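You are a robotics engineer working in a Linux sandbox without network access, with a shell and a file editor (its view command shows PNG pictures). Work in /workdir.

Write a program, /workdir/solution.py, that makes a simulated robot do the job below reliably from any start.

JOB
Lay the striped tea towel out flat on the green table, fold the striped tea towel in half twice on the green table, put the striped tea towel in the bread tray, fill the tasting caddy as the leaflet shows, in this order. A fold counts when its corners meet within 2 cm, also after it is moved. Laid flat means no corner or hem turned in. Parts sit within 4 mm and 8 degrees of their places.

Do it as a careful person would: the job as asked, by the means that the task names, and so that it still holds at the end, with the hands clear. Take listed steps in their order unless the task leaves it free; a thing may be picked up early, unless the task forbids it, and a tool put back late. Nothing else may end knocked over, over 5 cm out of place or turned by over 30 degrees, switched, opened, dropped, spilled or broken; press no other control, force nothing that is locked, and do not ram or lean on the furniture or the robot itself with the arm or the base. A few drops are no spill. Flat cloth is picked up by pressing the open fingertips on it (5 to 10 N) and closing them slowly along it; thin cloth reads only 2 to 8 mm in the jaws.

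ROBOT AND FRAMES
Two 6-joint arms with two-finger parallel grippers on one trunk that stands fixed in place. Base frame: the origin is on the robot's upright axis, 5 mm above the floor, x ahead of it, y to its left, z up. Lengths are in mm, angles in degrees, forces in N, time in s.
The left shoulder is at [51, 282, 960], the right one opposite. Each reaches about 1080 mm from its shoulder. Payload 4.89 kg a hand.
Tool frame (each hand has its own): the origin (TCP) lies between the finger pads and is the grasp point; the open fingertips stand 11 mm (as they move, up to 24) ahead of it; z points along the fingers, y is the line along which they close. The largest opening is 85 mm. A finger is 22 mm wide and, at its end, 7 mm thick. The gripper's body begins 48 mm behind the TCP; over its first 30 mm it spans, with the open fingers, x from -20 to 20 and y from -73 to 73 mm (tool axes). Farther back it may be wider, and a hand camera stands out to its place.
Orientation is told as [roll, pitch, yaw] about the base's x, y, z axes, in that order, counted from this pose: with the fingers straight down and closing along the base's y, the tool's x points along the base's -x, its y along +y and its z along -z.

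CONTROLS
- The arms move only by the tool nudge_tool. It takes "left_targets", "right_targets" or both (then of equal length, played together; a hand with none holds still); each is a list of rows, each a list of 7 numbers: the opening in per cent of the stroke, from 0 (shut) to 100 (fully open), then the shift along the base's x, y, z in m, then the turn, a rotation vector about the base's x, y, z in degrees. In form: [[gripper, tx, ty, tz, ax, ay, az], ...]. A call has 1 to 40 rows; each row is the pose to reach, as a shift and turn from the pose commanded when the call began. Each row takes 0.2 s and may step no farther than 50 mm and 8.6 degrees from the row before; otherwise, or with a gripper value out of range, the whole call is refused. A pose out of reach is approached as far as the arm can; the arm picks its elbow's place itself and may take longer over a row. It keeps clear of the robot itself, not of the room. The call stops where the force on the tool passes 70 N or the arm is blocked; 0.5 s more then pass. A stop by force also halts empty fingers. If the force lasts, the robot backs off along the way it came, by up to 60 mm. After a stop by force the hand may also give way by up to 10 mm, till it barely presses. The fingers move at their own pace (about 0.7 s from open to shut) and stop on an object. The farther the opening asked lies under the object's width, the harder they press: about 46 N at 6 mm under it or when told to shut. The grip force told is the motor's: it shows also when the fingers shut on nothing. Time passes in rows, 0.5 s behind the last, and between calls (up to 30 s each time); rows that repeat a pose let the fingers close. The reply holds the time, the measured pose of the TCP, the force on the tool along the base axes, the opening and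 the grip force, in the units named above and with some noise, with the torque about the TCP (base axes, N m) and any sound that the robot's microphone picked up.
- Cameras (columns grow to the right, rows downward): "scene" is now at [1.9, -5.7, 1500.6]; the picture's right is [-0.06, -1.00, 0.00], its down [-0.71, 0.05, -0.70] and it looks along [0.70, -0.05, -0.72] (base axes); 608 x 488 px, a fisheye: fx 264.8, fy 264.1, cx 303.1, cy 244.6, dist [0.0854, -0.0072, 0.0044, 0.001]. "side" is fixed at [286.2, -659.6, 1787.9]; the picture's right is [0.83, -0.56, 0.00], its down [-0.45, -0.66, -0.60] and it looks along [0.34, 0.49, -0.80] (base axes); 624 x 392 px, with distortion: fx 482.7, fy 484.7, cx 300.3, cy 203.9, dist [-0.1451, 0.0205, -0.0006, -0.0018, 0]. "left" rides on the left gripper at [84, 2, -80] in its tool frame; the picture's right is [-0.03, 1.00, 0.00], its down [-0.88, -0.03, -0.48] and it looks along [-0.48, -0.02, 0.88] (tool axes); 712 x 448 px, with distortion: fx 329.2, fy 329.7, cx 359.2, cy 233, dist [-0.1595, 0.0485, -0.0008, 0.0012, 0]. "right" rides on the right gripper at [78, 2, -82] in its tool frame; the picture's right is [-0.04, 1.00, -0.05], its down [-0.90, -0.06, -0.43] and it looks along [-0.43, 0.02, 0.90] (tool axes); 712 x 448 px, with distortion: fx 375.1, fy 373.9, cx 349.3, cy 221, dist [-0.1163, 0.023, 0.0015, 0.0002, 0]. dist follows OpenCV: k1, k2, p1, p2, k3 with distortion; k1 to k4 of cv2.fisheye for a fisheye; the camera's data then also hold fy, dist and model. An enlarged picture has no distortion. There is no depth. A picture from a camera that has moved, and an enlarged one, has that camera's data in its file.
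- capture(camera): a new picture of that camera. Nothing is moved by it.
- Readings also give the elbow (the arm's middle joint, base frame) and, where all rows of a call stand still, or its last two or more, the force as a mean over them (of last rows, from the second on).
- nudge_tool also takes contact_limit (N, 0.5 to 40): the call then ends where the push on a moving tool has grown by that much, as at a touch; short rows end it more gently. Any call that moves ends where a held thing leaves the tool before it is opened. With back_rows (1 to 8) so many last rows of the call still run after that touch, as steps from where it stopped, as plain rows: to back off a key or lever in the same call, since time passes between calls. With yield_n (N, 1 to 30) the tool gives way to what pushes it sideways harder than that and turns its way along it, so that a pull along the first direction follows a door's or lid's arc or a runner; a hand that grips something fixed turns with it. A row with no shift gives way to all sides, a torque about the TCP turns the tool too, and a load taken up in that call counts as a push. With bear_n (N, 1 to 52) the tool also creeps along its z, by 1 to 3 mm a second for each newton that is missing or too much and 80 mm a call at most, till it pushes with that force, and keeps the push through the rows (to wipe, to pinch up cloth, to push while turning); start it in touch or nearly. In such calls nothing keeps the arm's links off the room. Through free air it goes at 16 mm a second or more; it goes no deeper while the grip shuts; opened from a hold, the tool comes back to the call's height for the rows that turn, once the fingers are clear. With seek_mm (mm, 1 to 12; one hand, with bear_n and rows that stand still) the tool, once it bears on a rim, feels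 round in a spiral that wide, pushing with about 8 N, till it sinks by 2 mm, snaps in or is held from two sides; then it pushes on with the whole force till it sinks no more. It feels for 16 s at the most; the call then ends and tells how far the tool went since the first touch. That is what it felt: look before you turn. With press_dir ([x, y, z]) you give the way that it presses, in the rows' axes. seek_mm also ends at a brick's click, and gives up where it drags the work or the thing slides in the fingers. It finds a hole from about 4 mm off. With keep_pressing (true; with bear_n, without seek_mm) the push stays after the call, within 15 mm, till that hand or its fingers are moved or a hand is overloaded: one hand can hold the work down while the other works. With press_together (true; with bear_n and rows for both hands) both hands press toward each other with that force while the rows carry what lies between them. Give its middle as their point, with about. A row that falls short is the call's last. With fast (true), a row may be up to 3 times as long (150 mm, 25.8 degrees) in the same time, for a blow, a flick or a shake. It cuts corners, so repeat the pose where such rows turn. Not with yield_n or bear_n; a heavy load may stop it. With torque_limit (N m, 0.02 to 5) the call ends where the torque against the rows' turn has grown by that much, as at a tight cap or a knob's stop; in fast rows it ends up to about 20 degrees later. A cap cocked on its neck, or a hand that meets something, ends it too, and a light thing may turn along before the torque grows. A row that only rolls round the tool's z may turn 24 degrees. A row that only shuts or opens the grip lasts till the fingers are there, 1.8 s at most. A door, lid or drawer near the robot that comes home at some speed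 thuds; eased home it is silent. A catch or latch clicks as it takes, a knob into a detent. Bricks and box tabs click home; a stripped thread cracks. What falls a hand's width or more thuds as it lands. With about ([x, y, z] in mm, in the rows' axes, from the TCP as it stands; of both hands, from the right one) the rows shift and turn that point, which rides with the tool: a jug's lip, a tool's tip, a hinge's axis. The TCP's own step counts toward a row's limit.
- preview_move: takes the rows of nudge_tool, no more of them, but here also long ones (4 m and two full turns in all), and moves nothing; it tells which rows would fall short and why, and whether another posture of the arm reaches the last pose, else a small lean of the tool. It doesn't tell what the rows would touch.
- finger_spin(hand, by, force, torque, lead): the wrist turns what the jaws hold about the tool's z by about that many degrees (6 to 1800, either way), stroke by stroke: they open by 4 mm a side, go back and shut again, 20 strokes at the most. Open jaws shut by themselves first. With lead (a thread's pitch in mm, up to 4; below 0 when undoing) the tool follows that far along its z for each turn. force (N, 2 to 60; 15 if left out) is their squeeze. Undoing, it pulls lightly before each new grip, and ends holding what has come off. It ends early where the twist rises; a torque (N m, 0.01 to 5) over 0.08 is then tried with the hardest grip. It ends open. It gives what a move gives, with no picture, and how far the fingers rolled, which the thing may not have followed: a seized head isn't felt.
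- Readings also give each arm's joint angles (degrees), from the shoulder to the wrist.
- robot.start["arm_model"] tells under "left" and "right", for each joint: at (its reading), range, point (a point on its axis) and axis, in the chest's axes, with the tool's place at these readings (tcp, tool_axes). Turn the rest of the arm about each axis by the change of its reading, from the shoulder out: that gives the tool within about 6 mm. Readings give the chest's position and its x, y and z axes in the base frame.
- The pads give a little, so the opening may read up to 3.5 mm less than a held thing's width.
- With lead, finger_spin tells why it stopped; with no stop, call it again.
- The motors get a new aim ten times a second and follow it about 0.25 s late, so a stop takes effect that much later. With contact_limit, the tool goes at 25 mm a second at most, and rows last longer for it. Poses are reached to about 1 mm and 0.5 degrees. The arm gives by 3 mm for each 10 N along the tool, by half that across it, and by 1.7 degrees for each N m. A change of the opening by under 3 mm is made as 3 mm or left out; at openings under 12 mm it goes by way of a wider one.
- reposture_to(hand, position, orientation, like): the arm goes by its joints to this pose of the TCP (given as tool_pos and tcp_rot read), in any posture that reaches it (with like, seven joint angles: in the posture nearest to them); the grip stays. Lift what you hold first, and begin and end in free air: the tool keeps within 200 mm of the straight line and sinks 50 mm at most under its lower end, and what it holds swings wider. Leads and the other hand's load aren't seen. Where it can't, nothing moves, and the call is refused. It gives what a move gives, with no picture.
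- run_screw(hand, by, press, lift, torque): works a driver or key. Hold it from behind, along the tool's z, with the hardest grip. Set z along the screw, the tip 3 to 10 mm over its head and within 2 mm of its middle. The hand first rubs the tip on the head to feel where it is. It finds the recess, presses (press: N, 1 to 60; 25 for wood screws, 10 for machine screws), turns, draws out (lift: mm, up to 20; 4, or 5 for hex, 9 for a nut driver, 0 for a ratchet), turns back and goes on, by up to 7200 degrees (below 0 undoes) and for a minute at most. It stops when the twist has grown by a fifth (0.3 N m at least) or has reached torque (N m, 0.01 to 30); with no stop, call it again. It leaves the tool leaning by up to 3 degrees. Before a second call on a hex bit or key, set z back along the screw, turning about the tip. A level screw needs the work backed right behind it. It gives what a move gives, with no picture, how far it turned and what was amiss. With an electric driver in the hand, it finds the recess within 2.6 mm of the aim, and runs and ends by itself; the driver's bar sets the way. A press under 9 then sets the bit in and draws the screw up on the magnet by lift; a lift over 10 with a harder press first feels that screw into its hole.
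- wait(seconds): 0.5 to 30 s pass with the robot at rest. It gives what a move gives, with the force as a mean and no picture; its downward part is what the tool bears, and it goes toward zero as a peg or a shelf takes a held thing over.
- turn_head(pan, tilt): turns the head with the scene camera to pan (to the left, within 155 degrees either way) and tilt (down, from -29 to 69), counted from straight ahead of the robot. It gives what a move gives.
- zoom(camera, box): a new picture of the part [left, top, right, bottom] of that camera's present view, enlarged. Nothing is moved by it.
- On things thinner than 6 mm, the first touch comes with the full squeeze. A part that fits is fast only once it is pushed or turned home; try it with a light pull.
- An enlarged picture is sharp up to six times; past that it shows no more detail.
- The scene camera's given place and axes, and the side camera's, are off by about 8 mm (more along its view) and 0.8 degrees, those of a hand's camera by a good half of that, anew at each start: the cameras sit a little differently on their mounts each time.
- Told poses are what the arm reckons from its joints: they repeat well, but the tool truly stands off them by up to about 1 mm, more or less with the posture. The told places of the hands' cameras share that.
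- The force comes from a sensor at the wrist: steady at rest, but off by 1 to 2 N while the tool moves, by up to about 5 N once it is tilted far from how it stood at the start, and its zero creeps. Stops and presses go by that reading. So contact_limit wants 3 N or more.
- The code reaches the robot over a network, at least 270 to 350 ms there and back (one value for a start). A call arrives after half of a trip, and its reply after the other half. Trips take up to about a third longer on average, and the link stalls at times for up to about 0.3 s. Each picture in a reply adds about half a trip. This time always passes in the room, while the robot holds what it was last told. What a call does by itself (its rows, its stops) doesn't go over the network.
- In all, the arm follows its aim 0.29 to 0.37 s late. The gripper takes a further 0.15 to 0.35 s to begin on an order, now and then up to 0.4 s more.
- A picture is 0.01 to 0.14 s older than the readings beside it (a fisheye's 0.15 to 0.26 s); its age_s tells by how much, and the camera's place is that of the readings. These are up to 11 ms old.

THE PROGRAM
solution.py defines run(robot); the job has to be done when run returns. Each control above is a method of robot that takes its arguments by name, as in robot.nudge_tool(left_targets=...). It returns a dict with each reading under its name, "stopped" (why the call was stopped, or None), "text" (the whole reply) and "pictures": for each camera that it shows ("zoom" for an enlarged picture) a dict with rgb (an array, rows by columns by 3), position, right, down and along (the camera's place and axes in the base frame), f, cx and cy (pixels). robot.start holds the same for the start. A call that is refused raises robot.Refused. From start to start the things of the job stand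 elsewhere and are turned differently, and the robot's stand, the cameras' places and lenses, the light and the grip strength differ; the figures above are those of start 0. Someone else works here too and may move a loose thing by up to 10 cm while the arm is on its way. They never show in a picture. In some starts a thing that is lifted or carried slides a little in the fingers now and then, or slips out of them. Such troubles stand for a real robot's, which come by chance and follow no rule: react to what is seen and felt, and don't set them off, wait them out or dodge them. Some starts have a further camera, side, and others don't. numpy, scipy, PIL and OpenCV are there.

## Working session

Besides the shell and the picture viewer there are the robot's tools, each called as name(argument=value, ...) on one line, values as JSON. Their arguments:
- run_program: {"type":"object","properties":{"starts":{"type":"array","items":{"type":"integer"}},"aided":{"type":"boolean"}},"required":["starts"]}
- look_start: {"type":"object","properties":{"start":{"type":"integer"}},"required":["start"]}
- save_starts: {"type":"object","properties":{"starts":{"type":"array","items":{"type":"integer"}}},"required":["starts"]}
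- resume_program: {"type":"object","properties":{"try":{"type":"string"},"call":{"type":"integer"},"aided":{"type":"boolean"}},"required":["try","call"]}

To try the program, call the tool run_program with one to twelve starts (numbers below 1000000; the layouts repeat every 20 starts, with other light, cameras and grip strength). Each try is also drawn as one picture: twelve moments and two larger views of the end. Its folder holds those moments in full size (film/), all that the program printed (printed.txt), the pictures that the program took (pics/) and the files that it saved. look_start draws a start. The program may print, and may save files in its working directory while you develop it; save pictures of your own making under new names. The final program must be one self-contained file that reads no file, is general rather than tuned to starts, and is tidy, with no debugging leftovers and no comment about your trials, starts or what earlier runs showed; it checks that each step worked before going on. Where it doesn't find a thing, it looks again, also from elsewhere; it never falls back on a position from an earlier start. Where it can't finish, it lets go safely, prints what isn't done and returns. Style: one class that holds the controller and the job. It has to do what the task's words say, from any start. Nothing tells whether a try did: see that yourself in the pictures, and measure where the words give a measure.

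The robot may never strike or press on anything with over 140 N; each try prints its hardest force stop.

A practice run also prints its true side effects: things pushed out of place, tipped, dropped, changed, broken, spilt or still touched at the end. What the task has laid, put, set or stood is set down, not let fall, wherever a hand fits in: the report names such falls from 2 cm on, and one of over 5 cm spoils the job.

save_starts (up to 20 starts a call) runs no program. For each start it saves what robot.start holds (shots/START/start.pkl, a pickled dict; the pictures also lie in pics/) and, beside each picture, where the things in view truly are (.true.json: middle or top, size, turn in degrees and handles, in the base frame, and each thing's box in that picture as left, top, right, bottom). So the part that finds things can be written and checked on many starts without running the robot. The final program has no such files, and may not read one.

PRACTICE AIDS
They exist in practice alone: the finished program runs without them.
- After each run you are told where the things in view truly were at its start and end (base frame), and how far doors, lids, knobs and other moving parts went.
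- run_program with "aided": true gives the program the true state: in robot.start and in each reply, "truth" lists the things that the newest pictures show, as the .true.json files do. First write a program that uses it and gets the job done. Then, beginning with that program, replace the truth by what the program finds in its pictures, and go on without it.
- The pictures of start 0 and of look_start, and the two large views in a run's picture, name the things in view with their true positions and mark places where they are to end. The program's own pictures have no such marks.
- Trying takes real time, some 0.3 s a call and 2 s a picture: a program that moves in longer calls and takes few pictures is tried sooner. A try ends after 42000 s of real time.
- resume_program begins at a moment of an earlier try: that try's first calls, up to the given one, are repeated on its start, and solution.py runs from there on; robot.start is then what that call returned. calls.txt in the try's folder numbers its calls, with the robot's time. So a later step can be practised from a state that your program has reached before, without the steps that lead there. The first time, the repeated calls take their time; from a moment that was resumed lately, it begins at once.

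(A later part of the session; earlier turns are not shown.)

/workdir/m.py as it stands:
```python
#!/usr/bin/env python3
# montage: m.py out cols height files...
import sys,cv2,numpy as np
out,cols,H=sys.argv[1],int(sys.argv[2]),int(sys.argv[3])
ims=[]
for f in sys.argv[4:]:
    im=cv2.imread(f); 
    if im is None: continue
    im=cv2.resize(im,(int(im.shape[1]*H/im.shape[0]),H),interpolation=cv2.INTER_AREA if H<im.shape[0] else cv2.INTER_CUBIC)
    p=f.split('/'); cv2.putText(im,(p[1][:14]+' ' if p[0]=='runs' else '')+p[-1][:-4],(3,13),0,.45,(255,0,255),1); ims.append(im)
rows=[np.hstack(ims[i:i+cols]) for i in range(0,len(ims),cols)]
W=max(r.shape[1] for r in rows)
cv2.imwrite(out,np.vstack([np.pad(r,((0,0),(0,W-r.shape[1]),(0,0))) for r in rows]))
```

View /workdir/v/a.png

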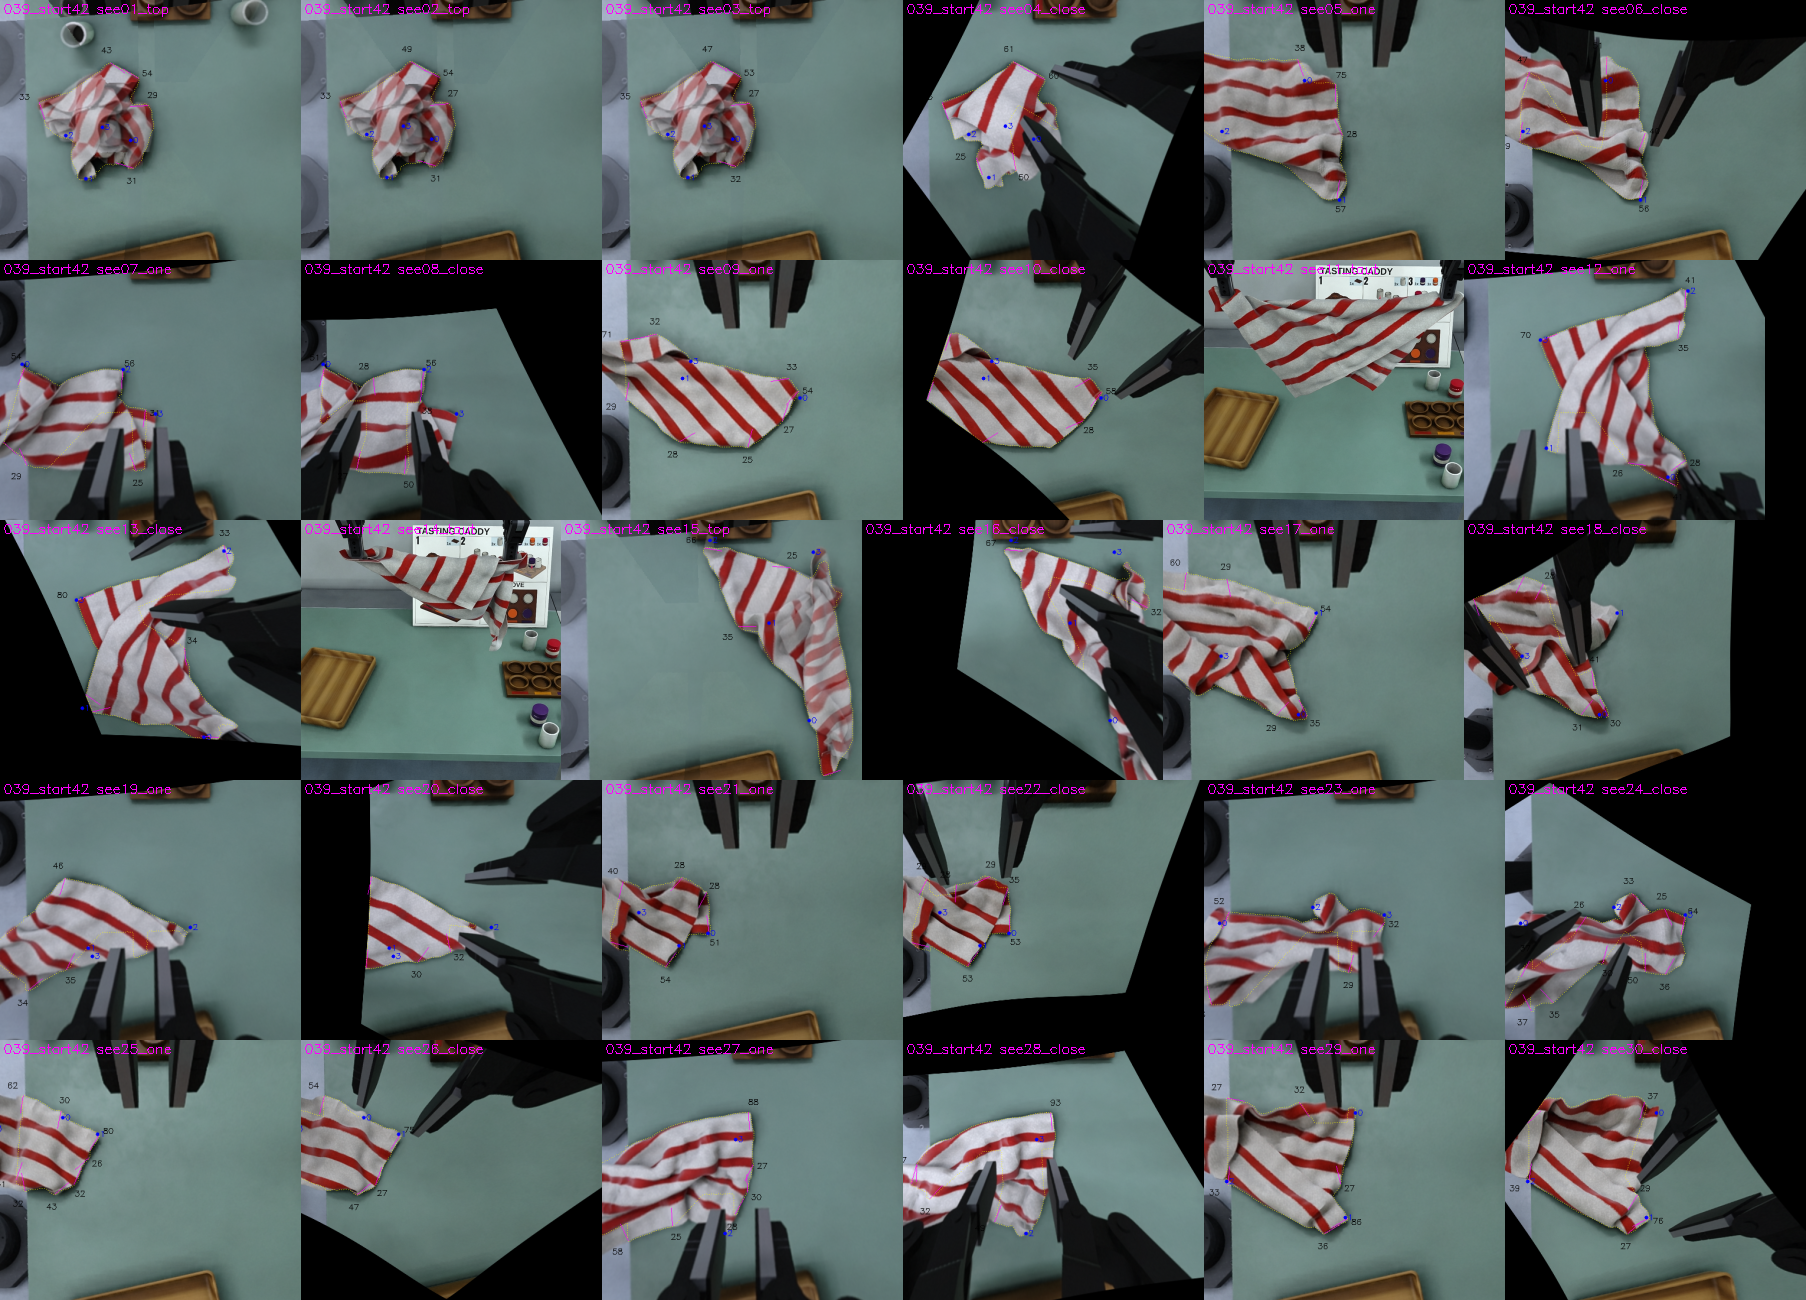

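```bash
cd /workdir && grep -h "^#" runs/037*/log.txt | cut -c1-200 | head -40; grep -h -B1 -A2 "bear_n" runs/029*/log.txt | cut -c1-260 | head -30; sed -n 1,60p exp.py | cut -c1-220
```

```text
#209 nudge_tool t=579.3 real=3 L[6] [706.2, 135.4, 1055.5] [0, 0, -89] F[0.5, 0.3, 0.1] g13.7 R[6] [712.3, -74.3, 1053.4] [0, 0, 91] F[0.2, -0.2, 0.5] g14.4 
#210 capture t=None real=4 left pic0 TRUE [[626, -67, 760], [634, -75, 749], [622, -75, 748], [620, -55, 752]] open 0.26 top 774.0
#211 capture t=None real=5 right pic1 TRUE [[626, -67, 760], [634, -75, 749], [622, -75, 748], [620, -55, 752]] open 0.26 top 774.0
#212 nudge_tool t=585.1 real=9 R[17] [479.7, -529.5, 1070.1] [0, 0, 0] F[-0.2, 0.5, 0.0] g85.2 
#213 nudge_tool t=589.9 real=12 L[19] [687.4, 27.6, 780.1] [0, 0, 1] F[0.0, 0.7, 0.8] g85.2 
#214 nudge_tool t=595.7 real=26 L[24] [700.8, 30.2, 761.2] [0, 0, -88] F[-1.1, 0.6, 8.6] g85.7 {'bear_n': 8, 'press_dir': [0, 0, -1]}
#215 nudge_tool t=597.2 real=30 L[3] [700.3, 31.0, 817.4] [0, 0, -89] F[0.8, 0.7, -0.2] g85.2 
#216 nudge_tool t=602.2 real=33 L[20] [706.0, 134.5, 1055.3] [0, 0, -89] F[0.6, 0.3, -0.1] g13.9 R[20] [712.0, -73.5, 1053.6] [0, 0, 91] F[-0.5, 1.2, 0.2] g13.7 
#217 capture t=None real=34 left pic2 TRUE [[605, 91, 760], [597, 83, 749], [596, 94, 748], [616, 97, 752]] open 0.26 top 774.0
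#218 capture t=None real=35 right pic3 TRUE [[605, 91, 760], [597, 83, 749], [596, 94, 748], [616, 97, 752]] open 0.26 top 774.0
#219 nudge_tool t=608.0 real=38 R[17] [479.8, -529.8, 1070.4] [0, 0, 0] F[-0.2, 1.2, 0.3] g85.2 
#220 nudge_tool t=610.9 real=41 L[10] [701.8, 30.9, 780.0] [0, 0, -88] F[0.5, 0.5, 0.5] g85.2 
#221 nudge_tool t=614.7 real=48 L[14] [654.5, 29.8, 760.8] [0, 0, -89] F[3.1, 1.0, 9.1] g85.9 {'bear_n': 8, 'press_dir': [0, 0, -1]}
#222 nudge_tool t=616.2 real=52 L[3] [652.5, 30.3, 817.4] [0, 0, -89] F[0.3, 0.6, -0.2] g85.2 
#223 capture t=None real=53 left pic4 TRUE [[559, 92, 758], [553, 84, 740], [554, 94, 738], [571, 98, 750]] open 0.25 top 774.0
#224 nudge_tool t=620.1 real=55 L[12] [545.5, 26.4, 825.1] [48, 0, -89] F[-0.1, 1.1, 0.5] g76.3 
#225 nudge_tool t=622.2 real=56 L[6] [574.3, 27.3, 748.5] [48, 0, -89] F[-0.6, 1.3, 0.8] g76.3 
#226 nudge_tool t=623.8 real=57 L[3] [586.0, 27.2, 748.6] [48, 0, -89] F[-0.6, 1.3, 0.4] g76.3 {'contact_limit': 4}
#227 nudge_tool t=625.5 real=61 L[4] [585.9, 27.2, 788.4] [48, 0, -89] F[-0.1, 1.2, 0.1] g76.3 
#228 nudge_tool t=628.3 real=71 L[9] [554.4, 26.0, 773.8] [48, 0, -89] F[1.1, 1.6, 3.2] g4.1 
#229 capture t=None real=73 left pic5 TRUE [[559, 91, 768], [549, 80, 756], [551, 91, 750], [570, 96, 753]] open 0.25 top 776.0
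#230 nudge_tool t=633.9 real=97 L[20] [659.2, 28.1, 1022.2] [33, 0, -89] F[0.1, 1.1, -0.3] g3.6 
#231 capture t=None real=99 left pic6 TRUE [[651, 90, 1011], [645, 80, 1003], [635, 82, 1008], [649, 85, 987]] open 0.08 top 1020.0
#232 nudge_tool t=642.5 real=141 L[35] [932.0, 486.3, 966.5] [25, -1, -40] F[1.1, 0.8, 0.5] g3.6 
#233 capture t=None real=143 left pic7 TRUE [[880, 522, 954], [884, 507, 950], [874, 504, 949], [881, 515, 932]] open 0.07 top 965.0
#234 nudge_tool t=649.6 real=175 L[27] [763.1, 286.5, 790.8] [47, 0, -40] F[1.1, 1.6, 1.4] g3.6 
#235 capture t=None real=177 left pic8 TRUE [[717, 332, 780], [721, 319, 772], [713, 326, 763], [722, 341, 763]] open 0.25 top 792.0
#236 nudge_tool t=651.6 real=184 L[3] [763.2, 286.6, 796.7] [47, 0, -40] F[0.3, 1.2, 1.3] g17.5 
#237 nudge_tool t=654.3 real=190 L[8] [732.6, 250.0, 886.8] [47, 0, -40] F[0.5, 1.1, 1.3] g17.5 
#238 nudge_tool t=657.7 real=192 L[12] [808.7, 370.7, 1064.8] [0, 0, -4] F[-0.2, 0.7, 0.2] g84.7 
#239 capture t=None real=193 left pic9 TRUE [[716, 331, 769], [717, 318, 757], [711, 326, 753], [720, 342, 757]] open 0.26 top 784.0
#240 zoom t=None real=194 left pic10 TRUE [[716, 331, 769], [717, 318, 757], [711, 326, 753], [720, 342, 757]] open 0.26 top 784.0
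#170 nudge_tool t=468.8 real=12 L[10] [942.4, 136.6, 785.0] [4, -1, -89] F[0.5, 0.5, 0.3] g0.0 R[10] [645.4, -77.2, 784.1] [0, 1, 91] F[-0.8, 0.4, 0.7] g0.0 
#171 nudge_tool t=472.0 real=21 L[11] [946.8, 138.8, 772.7] [4, -1, -89] F[-1.4, -1.0, 10.0] g0.0 R[11] [642.6, -79.1, 772.5] [0, 1, 91] F[1.9, 2.1, 10.5] g0.0 {'bear_n': 10, 'press_dir': [0, 0, -1]}
#172 nudge_tool t=473.5 real=25 L[3] [947.1, 140.1, 815.5] [4, -1, -89] F[0.4, 0.5, -0.3] g0.0 R[3] [640.8, -80.3, 818.1] [0, 1, 91] F[-0.8, 0.6, 0.1] g0.0 
#173 nudge_tool t=476.7 real=28 L[11] [785.7, 150.4, 1044.3] [0, 8, -89] F[0.9, 0.1, 0.6] g13.9 R[11] [792.8, -86.7, 1042.4] [0, 8, 91] F[-0.3, 1.0, 0.2] g13.9 
--
#177 nudge_tool t=483.1 real=35 L[6] [796.7, 155.4, 783.7] [0, 0, -90] F[0.7, 0.5, 0.3] g40.1 R[6] [798.7, -97.8, 782.6] [0, 0, 90] F[-0.7, 1.0, 0.5] g40.1 
#178 nudge_tool t=498.2 real=95 L[13] [797.5, 154.9, 772.9] [0, 0, -89] F[-0.1, 1.3, 11.3] g1.9 R[13] [799.2, -97.2, 773.0] [0, 0, 91] F[-0.3, 0.4, 9.4] g1.9 {'bear_n': 10, 'press_dir': [0, 0, -1]}
>> pinch [{'left': [796.5, 155.2, 0.0, -89.5, 0.0, -0.0], 'right': [798.8, -97.7, 0.0, 90.5, -0.0, 0.0]}, 40.0] = True cpu 0.0
#179 nudge_tool t=502.7 real=113 L[17] [795.7, 155.9, 1018.7] [0, 0, -90] F[0.3, 0.5, -0.2] g1.9 R[17] [798.3, -97.9, 1019.2] [0, 0, 91] F[-0.8, 0.7, -0.1] g1.9 
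--
#190 nudge_tool t=531.3 real=185 L[6] [759.1, 35.5, 785.4] [0, -30, -164] F[0.0, 0.3, 0.7] g40.1 R[6] [699.0, 31.6, 784.9] [0, -12, 1] F[0.4, 0.5, 1.1] g40.1 
#191 nudge_tool t=540.8 real=225 L[13] [759.2, 36.2, 775.0] [0, -30, -164] F[-3.4, 1.3, 19.1] g4.1 R[13] [701.0, 31.5, 774.4] [0, -13, 1] F[2.0, -1.6, 19.8] g2.4 {'bear_n': 20, 'press_dir': [0, 0, -1]}
>> pinch [{'right': [704.2, 31.5, 0.0, 1.3, 12.0, 0.3], 'left': [748.2, 32.5, 0.0, -163.7, -28.8, -8.4]}, 40.0, 20] = True cpu 0.0
#192 nudge_tool t=542.6 real=233 R[4] [697.6, 31.4, 773.7] [0, -11, 1] F[-0.5, 0.0, 1.5] g40.3 
--
#193 nudge_tool t=544.5 real=241 R[5] [699.4, 31.1, 784.2] [0, -12, 2] F[-0.5, 0.4, 0.7] g40.3 
#194 nudge_tool t=553.9 real=291 R[13] [700.9, 32.2, 774.5] [0, -12, 2] F[-1.1, 0.1, 20.3] g3.6 {'bear_n': 20, 'press_dir': [0, 0, -1]}
>> pinch [{'right': [704.2, 31.5, 0.0, 1.3, 12.0, 0.3]}, 40.0, 20] = True cpu 0.0
#195 nudge_tool t=558.2 real=317 L[16] [755.4, 34.1, 963.8] [-2, -21, -163] F[-3.2, 0.4, 1.6] g2.9 R[16] [696.8, 30.0, 961.7] [1, -16, 1] F[3.7, 0.9, -1.7] g3.6 
from dj import *
def tools(j):
    way=heading(j.ahead)
    def H(h,d,z,span,lean=0,yaw=None): return np.array([*j.spot(d,j.bed+SIDE[h]*span/2),z,j.hold(h)[3] if yaw is None else j.ahead+yaw*SIDE[h],*lean*way])
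    def go(*S,**o): return j.lead({h:[H(h,*s) for s in S] for h in HANDS},**o)
    return go
def snap(j,name,hands=HANDS):
    for h in hands:
        j.nsee+=1; cv2.imwrite(f'see{j.nsee:02d}_{name}{h[0]}.png',j.robot.capture(camera=h)['pictures'][h]['rgb'][100:,130:580,::-1])
    if j.C() is not None: j.robot.log('TC',name,tc(j))
def fold(j,starts,ends,inset=8.,side=30.,tilt=45.,beyond=0.,drop=10.,pics=True):
    ways=[unit(e-s) for s,e in zip(starts,ends)]
    holds=take(j,starts,ways,inset,side)
    tracks={}
    for (hand,hold),end,other,way in zip(holds.items(),ends,ends[::-1],ways):
        goal=np.array([*end+(beyond-inset)*way+side*unit(other-end),drop,hold[3],*-tilt*way])
        narrow=np.r_[10*unit(other-end),0,0,0,0]
        rise=dist(goal[:2],hold[:2])*np.eye(6)[2]
        tracks[hand]=[hold+share*(goal-hold)+height*rise+narrow*(share<1) for share,height in ((0.06,0.08),(0.5,0.47),(0.92,0.08),(1,0))]
    j.lead({h:tracks[h][:2] for h in HANDS},speed=90); j.debug('up')
    j.lead({h:tracks[h][2:] for h in HANDS},speed=90,settle=1); j.debug('down')
    if pics: snap(j,'down',['left'])
    j.let_go(HANDS)
    return True

def take(j,starts,ways,inset,side,turnby=0):
    spots=[(s+inset*w+side*unit(o-s),bearing(w)+turnby) for s,o,w in zip(starts,starts[::-1],ways)]
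    holds=j.plan_pinch(spots,strict=3); j.robot.log('HOLDS',short(holds))
    j.hover(holds); j.pinch(holds); j.robot.log('NOTE gaps',[j.gap(h) for h in holds])
    for h,w in zip(holds,ways):
        if not j.has_cloth(h):
            holds[h][:2]+=6*w; j.pinch({h:holds[h]}); j.robot.log('NOTE again',h,j.gap(h))
    assert len(j.holders())==2
    return holds
def jaws(j,name,h):
    p,R=j.pose(h); j.nsee+=1
    if not hasattr(j,'jawpx'): j.jawpx={}
    if h not in j.jawpx: j.jawpx[h]=project(j.look(h),p+20*R[:,2])
    c=j.jawpx[h]; b=np.r_[c-[130,120],c+[130,100]].astype(int).tolist()
    cv2.imwrite(f'see{j.nsee:02d}_{name}{h[0]}.png',j.robot.zoom(camera=h,box=b)['pictures']['zoom']['rgb'][::-1,::-1,::-1])
    j.robot.log('TC',name,h,j.gap(h),j.state[h+'_gripper_force'],tc(j) if j.C() is not None else None)
def call_of(run,name): return pickle.load(open(f'/workdir/runs/{run}/state_{name}.pkl','rb'))['ncall']
def scoop(j,tips,d=28.,op=40.,strict=3,hands=HANDS):
    """tips: [(point, inward bearing)]"""
    spots=[(p+(d-op/2)*heading(b),b+90) for p,b in tips]
    if len(tips)==2: spots=[(s,y if heading(y)@(o[0]-s)>0 else y+180) for (s,y),o in zip(spots,spots[::-1])]
    holds=j.plan_pinch(spots,hands,strict=strict); j.robot.log('HOLDS',short(holds))
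    j.hover(holds)
    j.move({h:[j.waypoint(holds[h]+[0,0,z,0,0,0],op) for z in (50,14)] for h in holds},speed=120)
    rows={h:[(*j.aim[h],op)]*6+[(j.aim[h][0]+at(heading(b),0)*op/2*s,j.aim[h][1],op*(1-o)) for s,o in ((0,.2),(.2,.4),(.4,.6),(.6,1),(.85,1),(1,1),(1,1))] for h,(p,b) in zip(holds,tips)}
    j.play(rows,bear_n=7,press_dir=[0,0,-1]); j.robot.log('NOTE gaps',[j.gap(h) for h in holds],[short(j.hold(h)) for h in holds])
    return {h:j.hold(h) for h in holds}
def release(j,outs,op=22.,sweep=38.):
    j.move({h:[(None,None,op)] for h in outs},settle=1)
    j.lead({h:[j.hold(h)+[*sweep*o,6,0,0,0],j.hold(h)+[*(sweep+5)*o,80,0,0,0]] for h,o in outs.items()},speed=70)
def fold2(j,starts,ends,alpha=45.,d=28.,tilt=20.,drop=8.,beyond=0.,side=18.):
    ways=[unit(e-s) for s,e in zip(starts,ends)]; hems=[unit(o-s) for s,o in zip(starts,starts[::-1])]
    c,s_=heading(alpha); off=side*(1-alpha/45)
    holds=scoop(j,[(s+off*u,bearing(c*w+s_*u)) for s,w,u in zip(starts,ways,hems)],d)
    j.robot.capture(camera='left'); j.robot.log('TC scooped',tc(j))
```

```bash
cd /workdir && grep -v "^TC" runs/039_start42/log.txt | sed -n 75,135p | cut -c1-210; for s in 40 41 42 43 44 47; do grep -h "STATE see0[1-5]" runs/039_start$s/log.txt | tr '\n' ' '; ls runs/039_start$s/see0[1-5]*.png | xargs -n1 basename | tr '\n' ' '; echo; done
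```

```text
#61 nudge_tool t=147.9 real=188 L[6] [783.5, 103.8, 1051.7] [0, 0, -91] F[0.4, -0.5, -0.4] g14.0 R[6] [773.6, -102.3, 1048.9] [0, 0, 89] F[0.0, 0.2, 0.2] g14.0 
#62 capture t=None real=189 left pic26 TRUE [[753, 19, 742], [677, 84, 742], [643, 11, 742], [705, -3, 809]] open 0.19 top 812.0
#63 capture t=None real=190 right pic27 TRUE [[753, 19, 742], [677, 84, 742], [643, 11, 742], [705, -3, 809]] open 0.19 top 812.0
STATE see03 call 63
DBG spread? [[141.6, 165.3], [146.6, 157.3], -1.17, 17.75, 0.68, [100.3, 31.3, 26.2, -95.1, 171.2, -174.6, 228.8, -28.2]]
>> is_spread [{'low': [481.4, -326.3], 'mask': 'arr', 'red': 'arr', 'parallax': 'arr', 'views': ['view', 'view'], 'tips': [{'point': [597.0, -45.1], 'spot': [647.4, -23.3], 'angle': 91.82, 'likeness': 0.35, 'sh
#64 nudge_tool t=154.1 real=194 L[18] [479.7, 530.4, 1070.2] [0, 0, 0] F[0.5, 0.2, 0.4] g85.0 R[18] [703.9, -102.3, 889.5] [0, 0, 31] F[0.3, 0.3, 0.4] g40.2 
#65 capture t=None real=195 right pic28 TRUE [[753, 19, 742], [677, 84, 742], [643, 11, 742], [705, -3, 809]] open 0.19 top 812.0
STATE see04 call 65
#66 nudge_tool t=157.1 real=200 R[6] [718.3, -66.7, 778.0] [0, 0, 29] F[0.2, -0.1, 1.4] g40.2 
#67 nudge_tool t=166.7 real=247 R[13] [719.0, -67.1, 771.6] [0, 0, 29] F[0.6, 0.1, 10.3] g7.0 {'bear_n': 10, 'press_dir': [0, 0, -1]}
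>> pinch [{'right': [718.4, -67.3, 0.0, 29.1, 0.0, 0.0]}, 40.0] = True cpu 0.0
>> take_tip ['right', {'point': [766.2, -86.3], 'spot': [714.4, -67.3], 'angle': 99.52, 'likeness': 0.53, 'short': 211.12}] = True cpu 0.5
#68 nudge_tool t=168.4 real=257 L[4] [479.6, 530.3, 1070.3] [0, 0, 0] F[0.3, 0.0, 0.1] g85.0 
#69 nudge_tool t=171.2 real=270 R[9] [718.4, -67.3, 960.7] [0, 0, 29] F[-0.1, 0.3, -0.8] g2.3 
#70 nudge_tool t=177.9 real=297 R[28] [905.0, -1.8, 1246.0] [42, 8, -88] F[0.3, -1.6, -1.4] g2.3 
#71 nudge_tool t=185.1 real=328 R[31] [470.0, -80.7, 825.9] [0, 0, -91] F[0.4, 0.5, 0.0] g2.3 
>> trail ['right'] = True cpu 0.4
#72 nudge_tool t=189.9 real=354 L[19] [793.2, 103.8, 1050.7] [0, 0, -91] F[-0.4, 0.1, -0.7] g14.0 
#73 capture t=None real=357 left pic29 TRUE [[702, -80, 742], [761, 122, 749], [562, 6, 735], [519, -101, 771]] open 0.38 top 816.0
STATE see05 call 73
#74 nudge_tool t=193.5 real=375 L[9] [719.8, 107.3, 889.5] [0, 0, -81] F[0.4, 0.9, 0.4] g40.2 
#75 capture t=None real=377 left pic30 TRUE [[702, -80, 742], [761, 122, 749], [562, 6, 735], [519, -101, 771]] open 0.38 top 816.0
STATE see06 call 75
#76 nudge_tool t=196.4 real=392 L[6] [729.9, 72.2, 776.8] [0, 0, -79] F[0.0, -0.2, -0.2] g40.2 
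#77 nudge_tool t=201.3 real=421 L[13] [730.5, 72.1, 768.2] [0, 0, -79] F[0.4, -1.2, 9.2] g2.3 {'bear_n': 10, 'press_dir': [0, 0, -1]}
>> pinch [{'left': [729.4, 72.7, 0.0, -78.8, 0.0, -0.0]}, 40.0] = True cpu 0.0
>> take_tip ['left', {'point': [757.4, 118.9], 'spot': [729.4, 71.7], 'angle': 129.11, 'likeness': 0.57, 'short': 278.6}] = True cpu 0.5
>> fetch_corner ['right', False] = 349.75 cpu 0.8
#78 nudge_tool t=206.9 real=453 L[22] [643.7, 135.4, 1209.9] [0, 0, -91] F[-0.6, 0.6, -1.0] g2.3 R[22] [639.1, -121.8, 1215.6] [0, 0, -91] F[-0.4, 0.3, -0.4] g2.3 
#79 nudge_tool t=208.5 real=462 L[3] [642.5, 92.8, 1265.7] [0, -4, -91] F[-0.2, 1.0, -0.2] g2.3 R[3] [639.3, -79.1, 1266.2] [0, 3, -91] F[0.3, -0.2, -0.5] g2.3 
#80 nudge_tool t=210.7 real=473 R[3] [639.7, -79.4, 1266.2] [0, 3, -91] F[0.5, 0.0, 0.1] g60.8 
#81 nudge_tool t=215.0 real=492 R[17] [480.0, -530.0, 1069.9] [0, 0, 0] F[0.0, 0.7, 0.2] g85.0 
#82 nudge_tool t=216.2 real=498 L[1] [642.3, 93.4, 1265.9] [0, -4, -91] F[-0.2, 0.3, -0.7] g2.3 
#83 nudge_tool t=220.1 real=516 L[14] [904.4, 5.6, 1246.5] [42, -8, -94] F[0.5, 0.2, -0.9] g2.3 
#84 nudge_tool t=227.3 real=552 L[31] [473.0, 99.9, 825.5] [0, 0, -91] F[0.0, -1.0, -0.3] g2.3 
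>> trail ['left'] = True cpu 0.4
#85 nudge_tool t=232.1 real=577 R[19] [783.2, -102.1, 1048.8] [0, 0, 89] F[0.1, -0.2, 0.1] g14.0 
#86 capture t=None real=579 right pic31 TRUE [[569, -40, 728], [500, 143, 792], [740, -31, 757], [795, 44, 749]] open 0.35 top 814.0
STATE see07 call 86
#87 nudge_tool t=235.7 real=597 R[9] [685.7, -30.0, 889.6] [0, 0, 91] F[0.3, 0.1, 0.0] g40.2 
#88 capture t=None real=599 right pic32 TRUE [[569, -40, 728], [501, 144, 792], [740, -31, 757], [795, 44, 749]] open 0.35 top 814.0
STATE see08 call 88
#89 nudge_tool t=238.6 real=613 R[6] [697.5, 5.8, 776.6] [0, 0, 101] F[0.2, -0.1, 0.4] g40.2 
#90 nudge_tool t=249.5 real=674 R[13] [699.1, 6.2, 768.3] [0, 0, 101] F[-0.7, -1.4, 11.1] g2.0 {'bear_n': 10, 'press_dir': [0, 0, -1]}
>> pinch [{'right': [697.4, 5.7, 0.0, 100.8, -0.0, 0.0]}, 40.0] = True cpu 0.0
>> take_tip ['right', {'point': [738.8, -28.1], 'spot': [695.4, 4.7], 'angle': 96.95, 'likeness': 0.56, 'short': 91.58}] = True cpu 0.5
>> fetch_corner ['left', False] = 294.93 cpu 0.8
#91 nudge_tool t=255.0 real=705 L[22] [642.7, 114.2, 1215.7] [0, 0, -91] F[0.0, 0.1, -1.1] g2.3 R[22] [638.1, -102.0, 1210.0] [0, 0, 89] F[0.0, 0.3, -0.3] g2.0 
#92 nudge_tool t=256.7 real=714 L[3] [642.8, 91.6, 1265.1] [0, 0, -91] F[0.0, 0.1, -0.5] g2.3 R[3] [639.3, -78.2, 1266.3] [0, 0, 89] F[0.0, 0.1, -0.4] g2.0 
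#93 nudge_tool t=259.0 real=724 L[3] [643.1, 91.7, 1265.3] [0, 0, -91] F[-0.2, 0.4, -0.6] g60.5 
#94 nudge_tool t=263.3 real=742 L[17] [479.7, 530.7, 1070.2] [0, 0, 0] F[0.4, 0.1, 0.6] g85.0 
#95 nudge_tool t=264.6 real=747 R[1] [639.6, -78.5, 1265.9] [0, 0, 89] F[0.0, 0.1, -0.4] g2.0 
#96 nudge_tool t=268.5 real=762 R[14] [904.7, -1.4, 1245.5] [-42, -9, 92] F[0.7, -1.2, -1.9] g2.0 
#97 nudge_tool t=275.7 real=795 R[31] [470.3, -80.2, 826.1] [0, 0, 89] F[0.4, 0.4, 0.0] g2.0 
>> trail ['right'] = True cpu 0.4
#98 nudge_tool t=280.4 real=817 L[19] [793.5, 103.8, 1051.2] [0, 0, -91] F[-0.3, 1.3, -0.4] g13.7 
#99 capture t=None real=819 left pic33 TRUE [[867, 17, 751], [668, -16, 742], [497, -99, 813], [682, -45, 753]] open 0.35 top 814.0
STATE see09 call 99
#100 nudge_tool t=284.1 real=835 L[9] [799.2, 44.8, 889.4] [0, 0, -50] F[0.0, 0.3, -0.1] g39.8 
#101 capture t=None real=837 left pic34 TRUE [[867, 17, 751], [668, -16, 742], [497, -99, 813], [682, -45, 753]] open 0.35 top 814.0
STATE see01 call 28 STATE see02 call 60 STATE see03 call 63 STATE see04 call 65 STATE see05 call 73 see01_top.png see02_top.png see03_top.png see04_close.png see05_one.png 
STATE see01 call 28 STATE see02 call 60 STATE see03 call 63 STATE see04 call 65 STATE see05 call 73 see01_top.png see02_top.png see03_top.png see04_close.png see05_one.png 
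STATE see01 call 28 STATE see02 call 60 STATE see03 call 63 STATE see04 call 65 STATE see05 call 73 see01_top.png see02_top.png see03_top.png see04_close.png see05_one.png 
STATE see01 call 28 STATE see02 call 58 STATE see03 call 72 STATE see04 call 75 STATE see05 call 77 see01_top.png see02_top.png see03_top.png see04_top.png see05_close.png 
STATE see01 call 28 STATE see02 call 60 STATE see03 call 63 STATE see04 call 65 see01_top.png see02_top.png see03_top.png see04_close.png 
STATE see01 call 38 STATE see02 call 81 STATE see03 call 84 STATE see04 call 86 STATE see05 call 94 see01_top.png see02_top.png see03_top.png see04_close.png see05_one.png 
```

```bash
cd /workdir && ls runs/039_start42 | grep -v "^see\|^state" ; ls runs/039_start42/film | head -20; python3 m.py v/a.png 4 330 $(ls runs/039_start42/film/*.png | head -12)
```

```text
calls.txt
film
film.png
log.txt
pics
printed.txt
replies.pkl
solution.py
00_0s.png
01_20s.png
02_72s.png
03_96s.png
04_144s.png
05_190s.png
06_280s.png
07_341s.png
08_475s.png
09_590s.png
10_779s.png
11_825s.png
```

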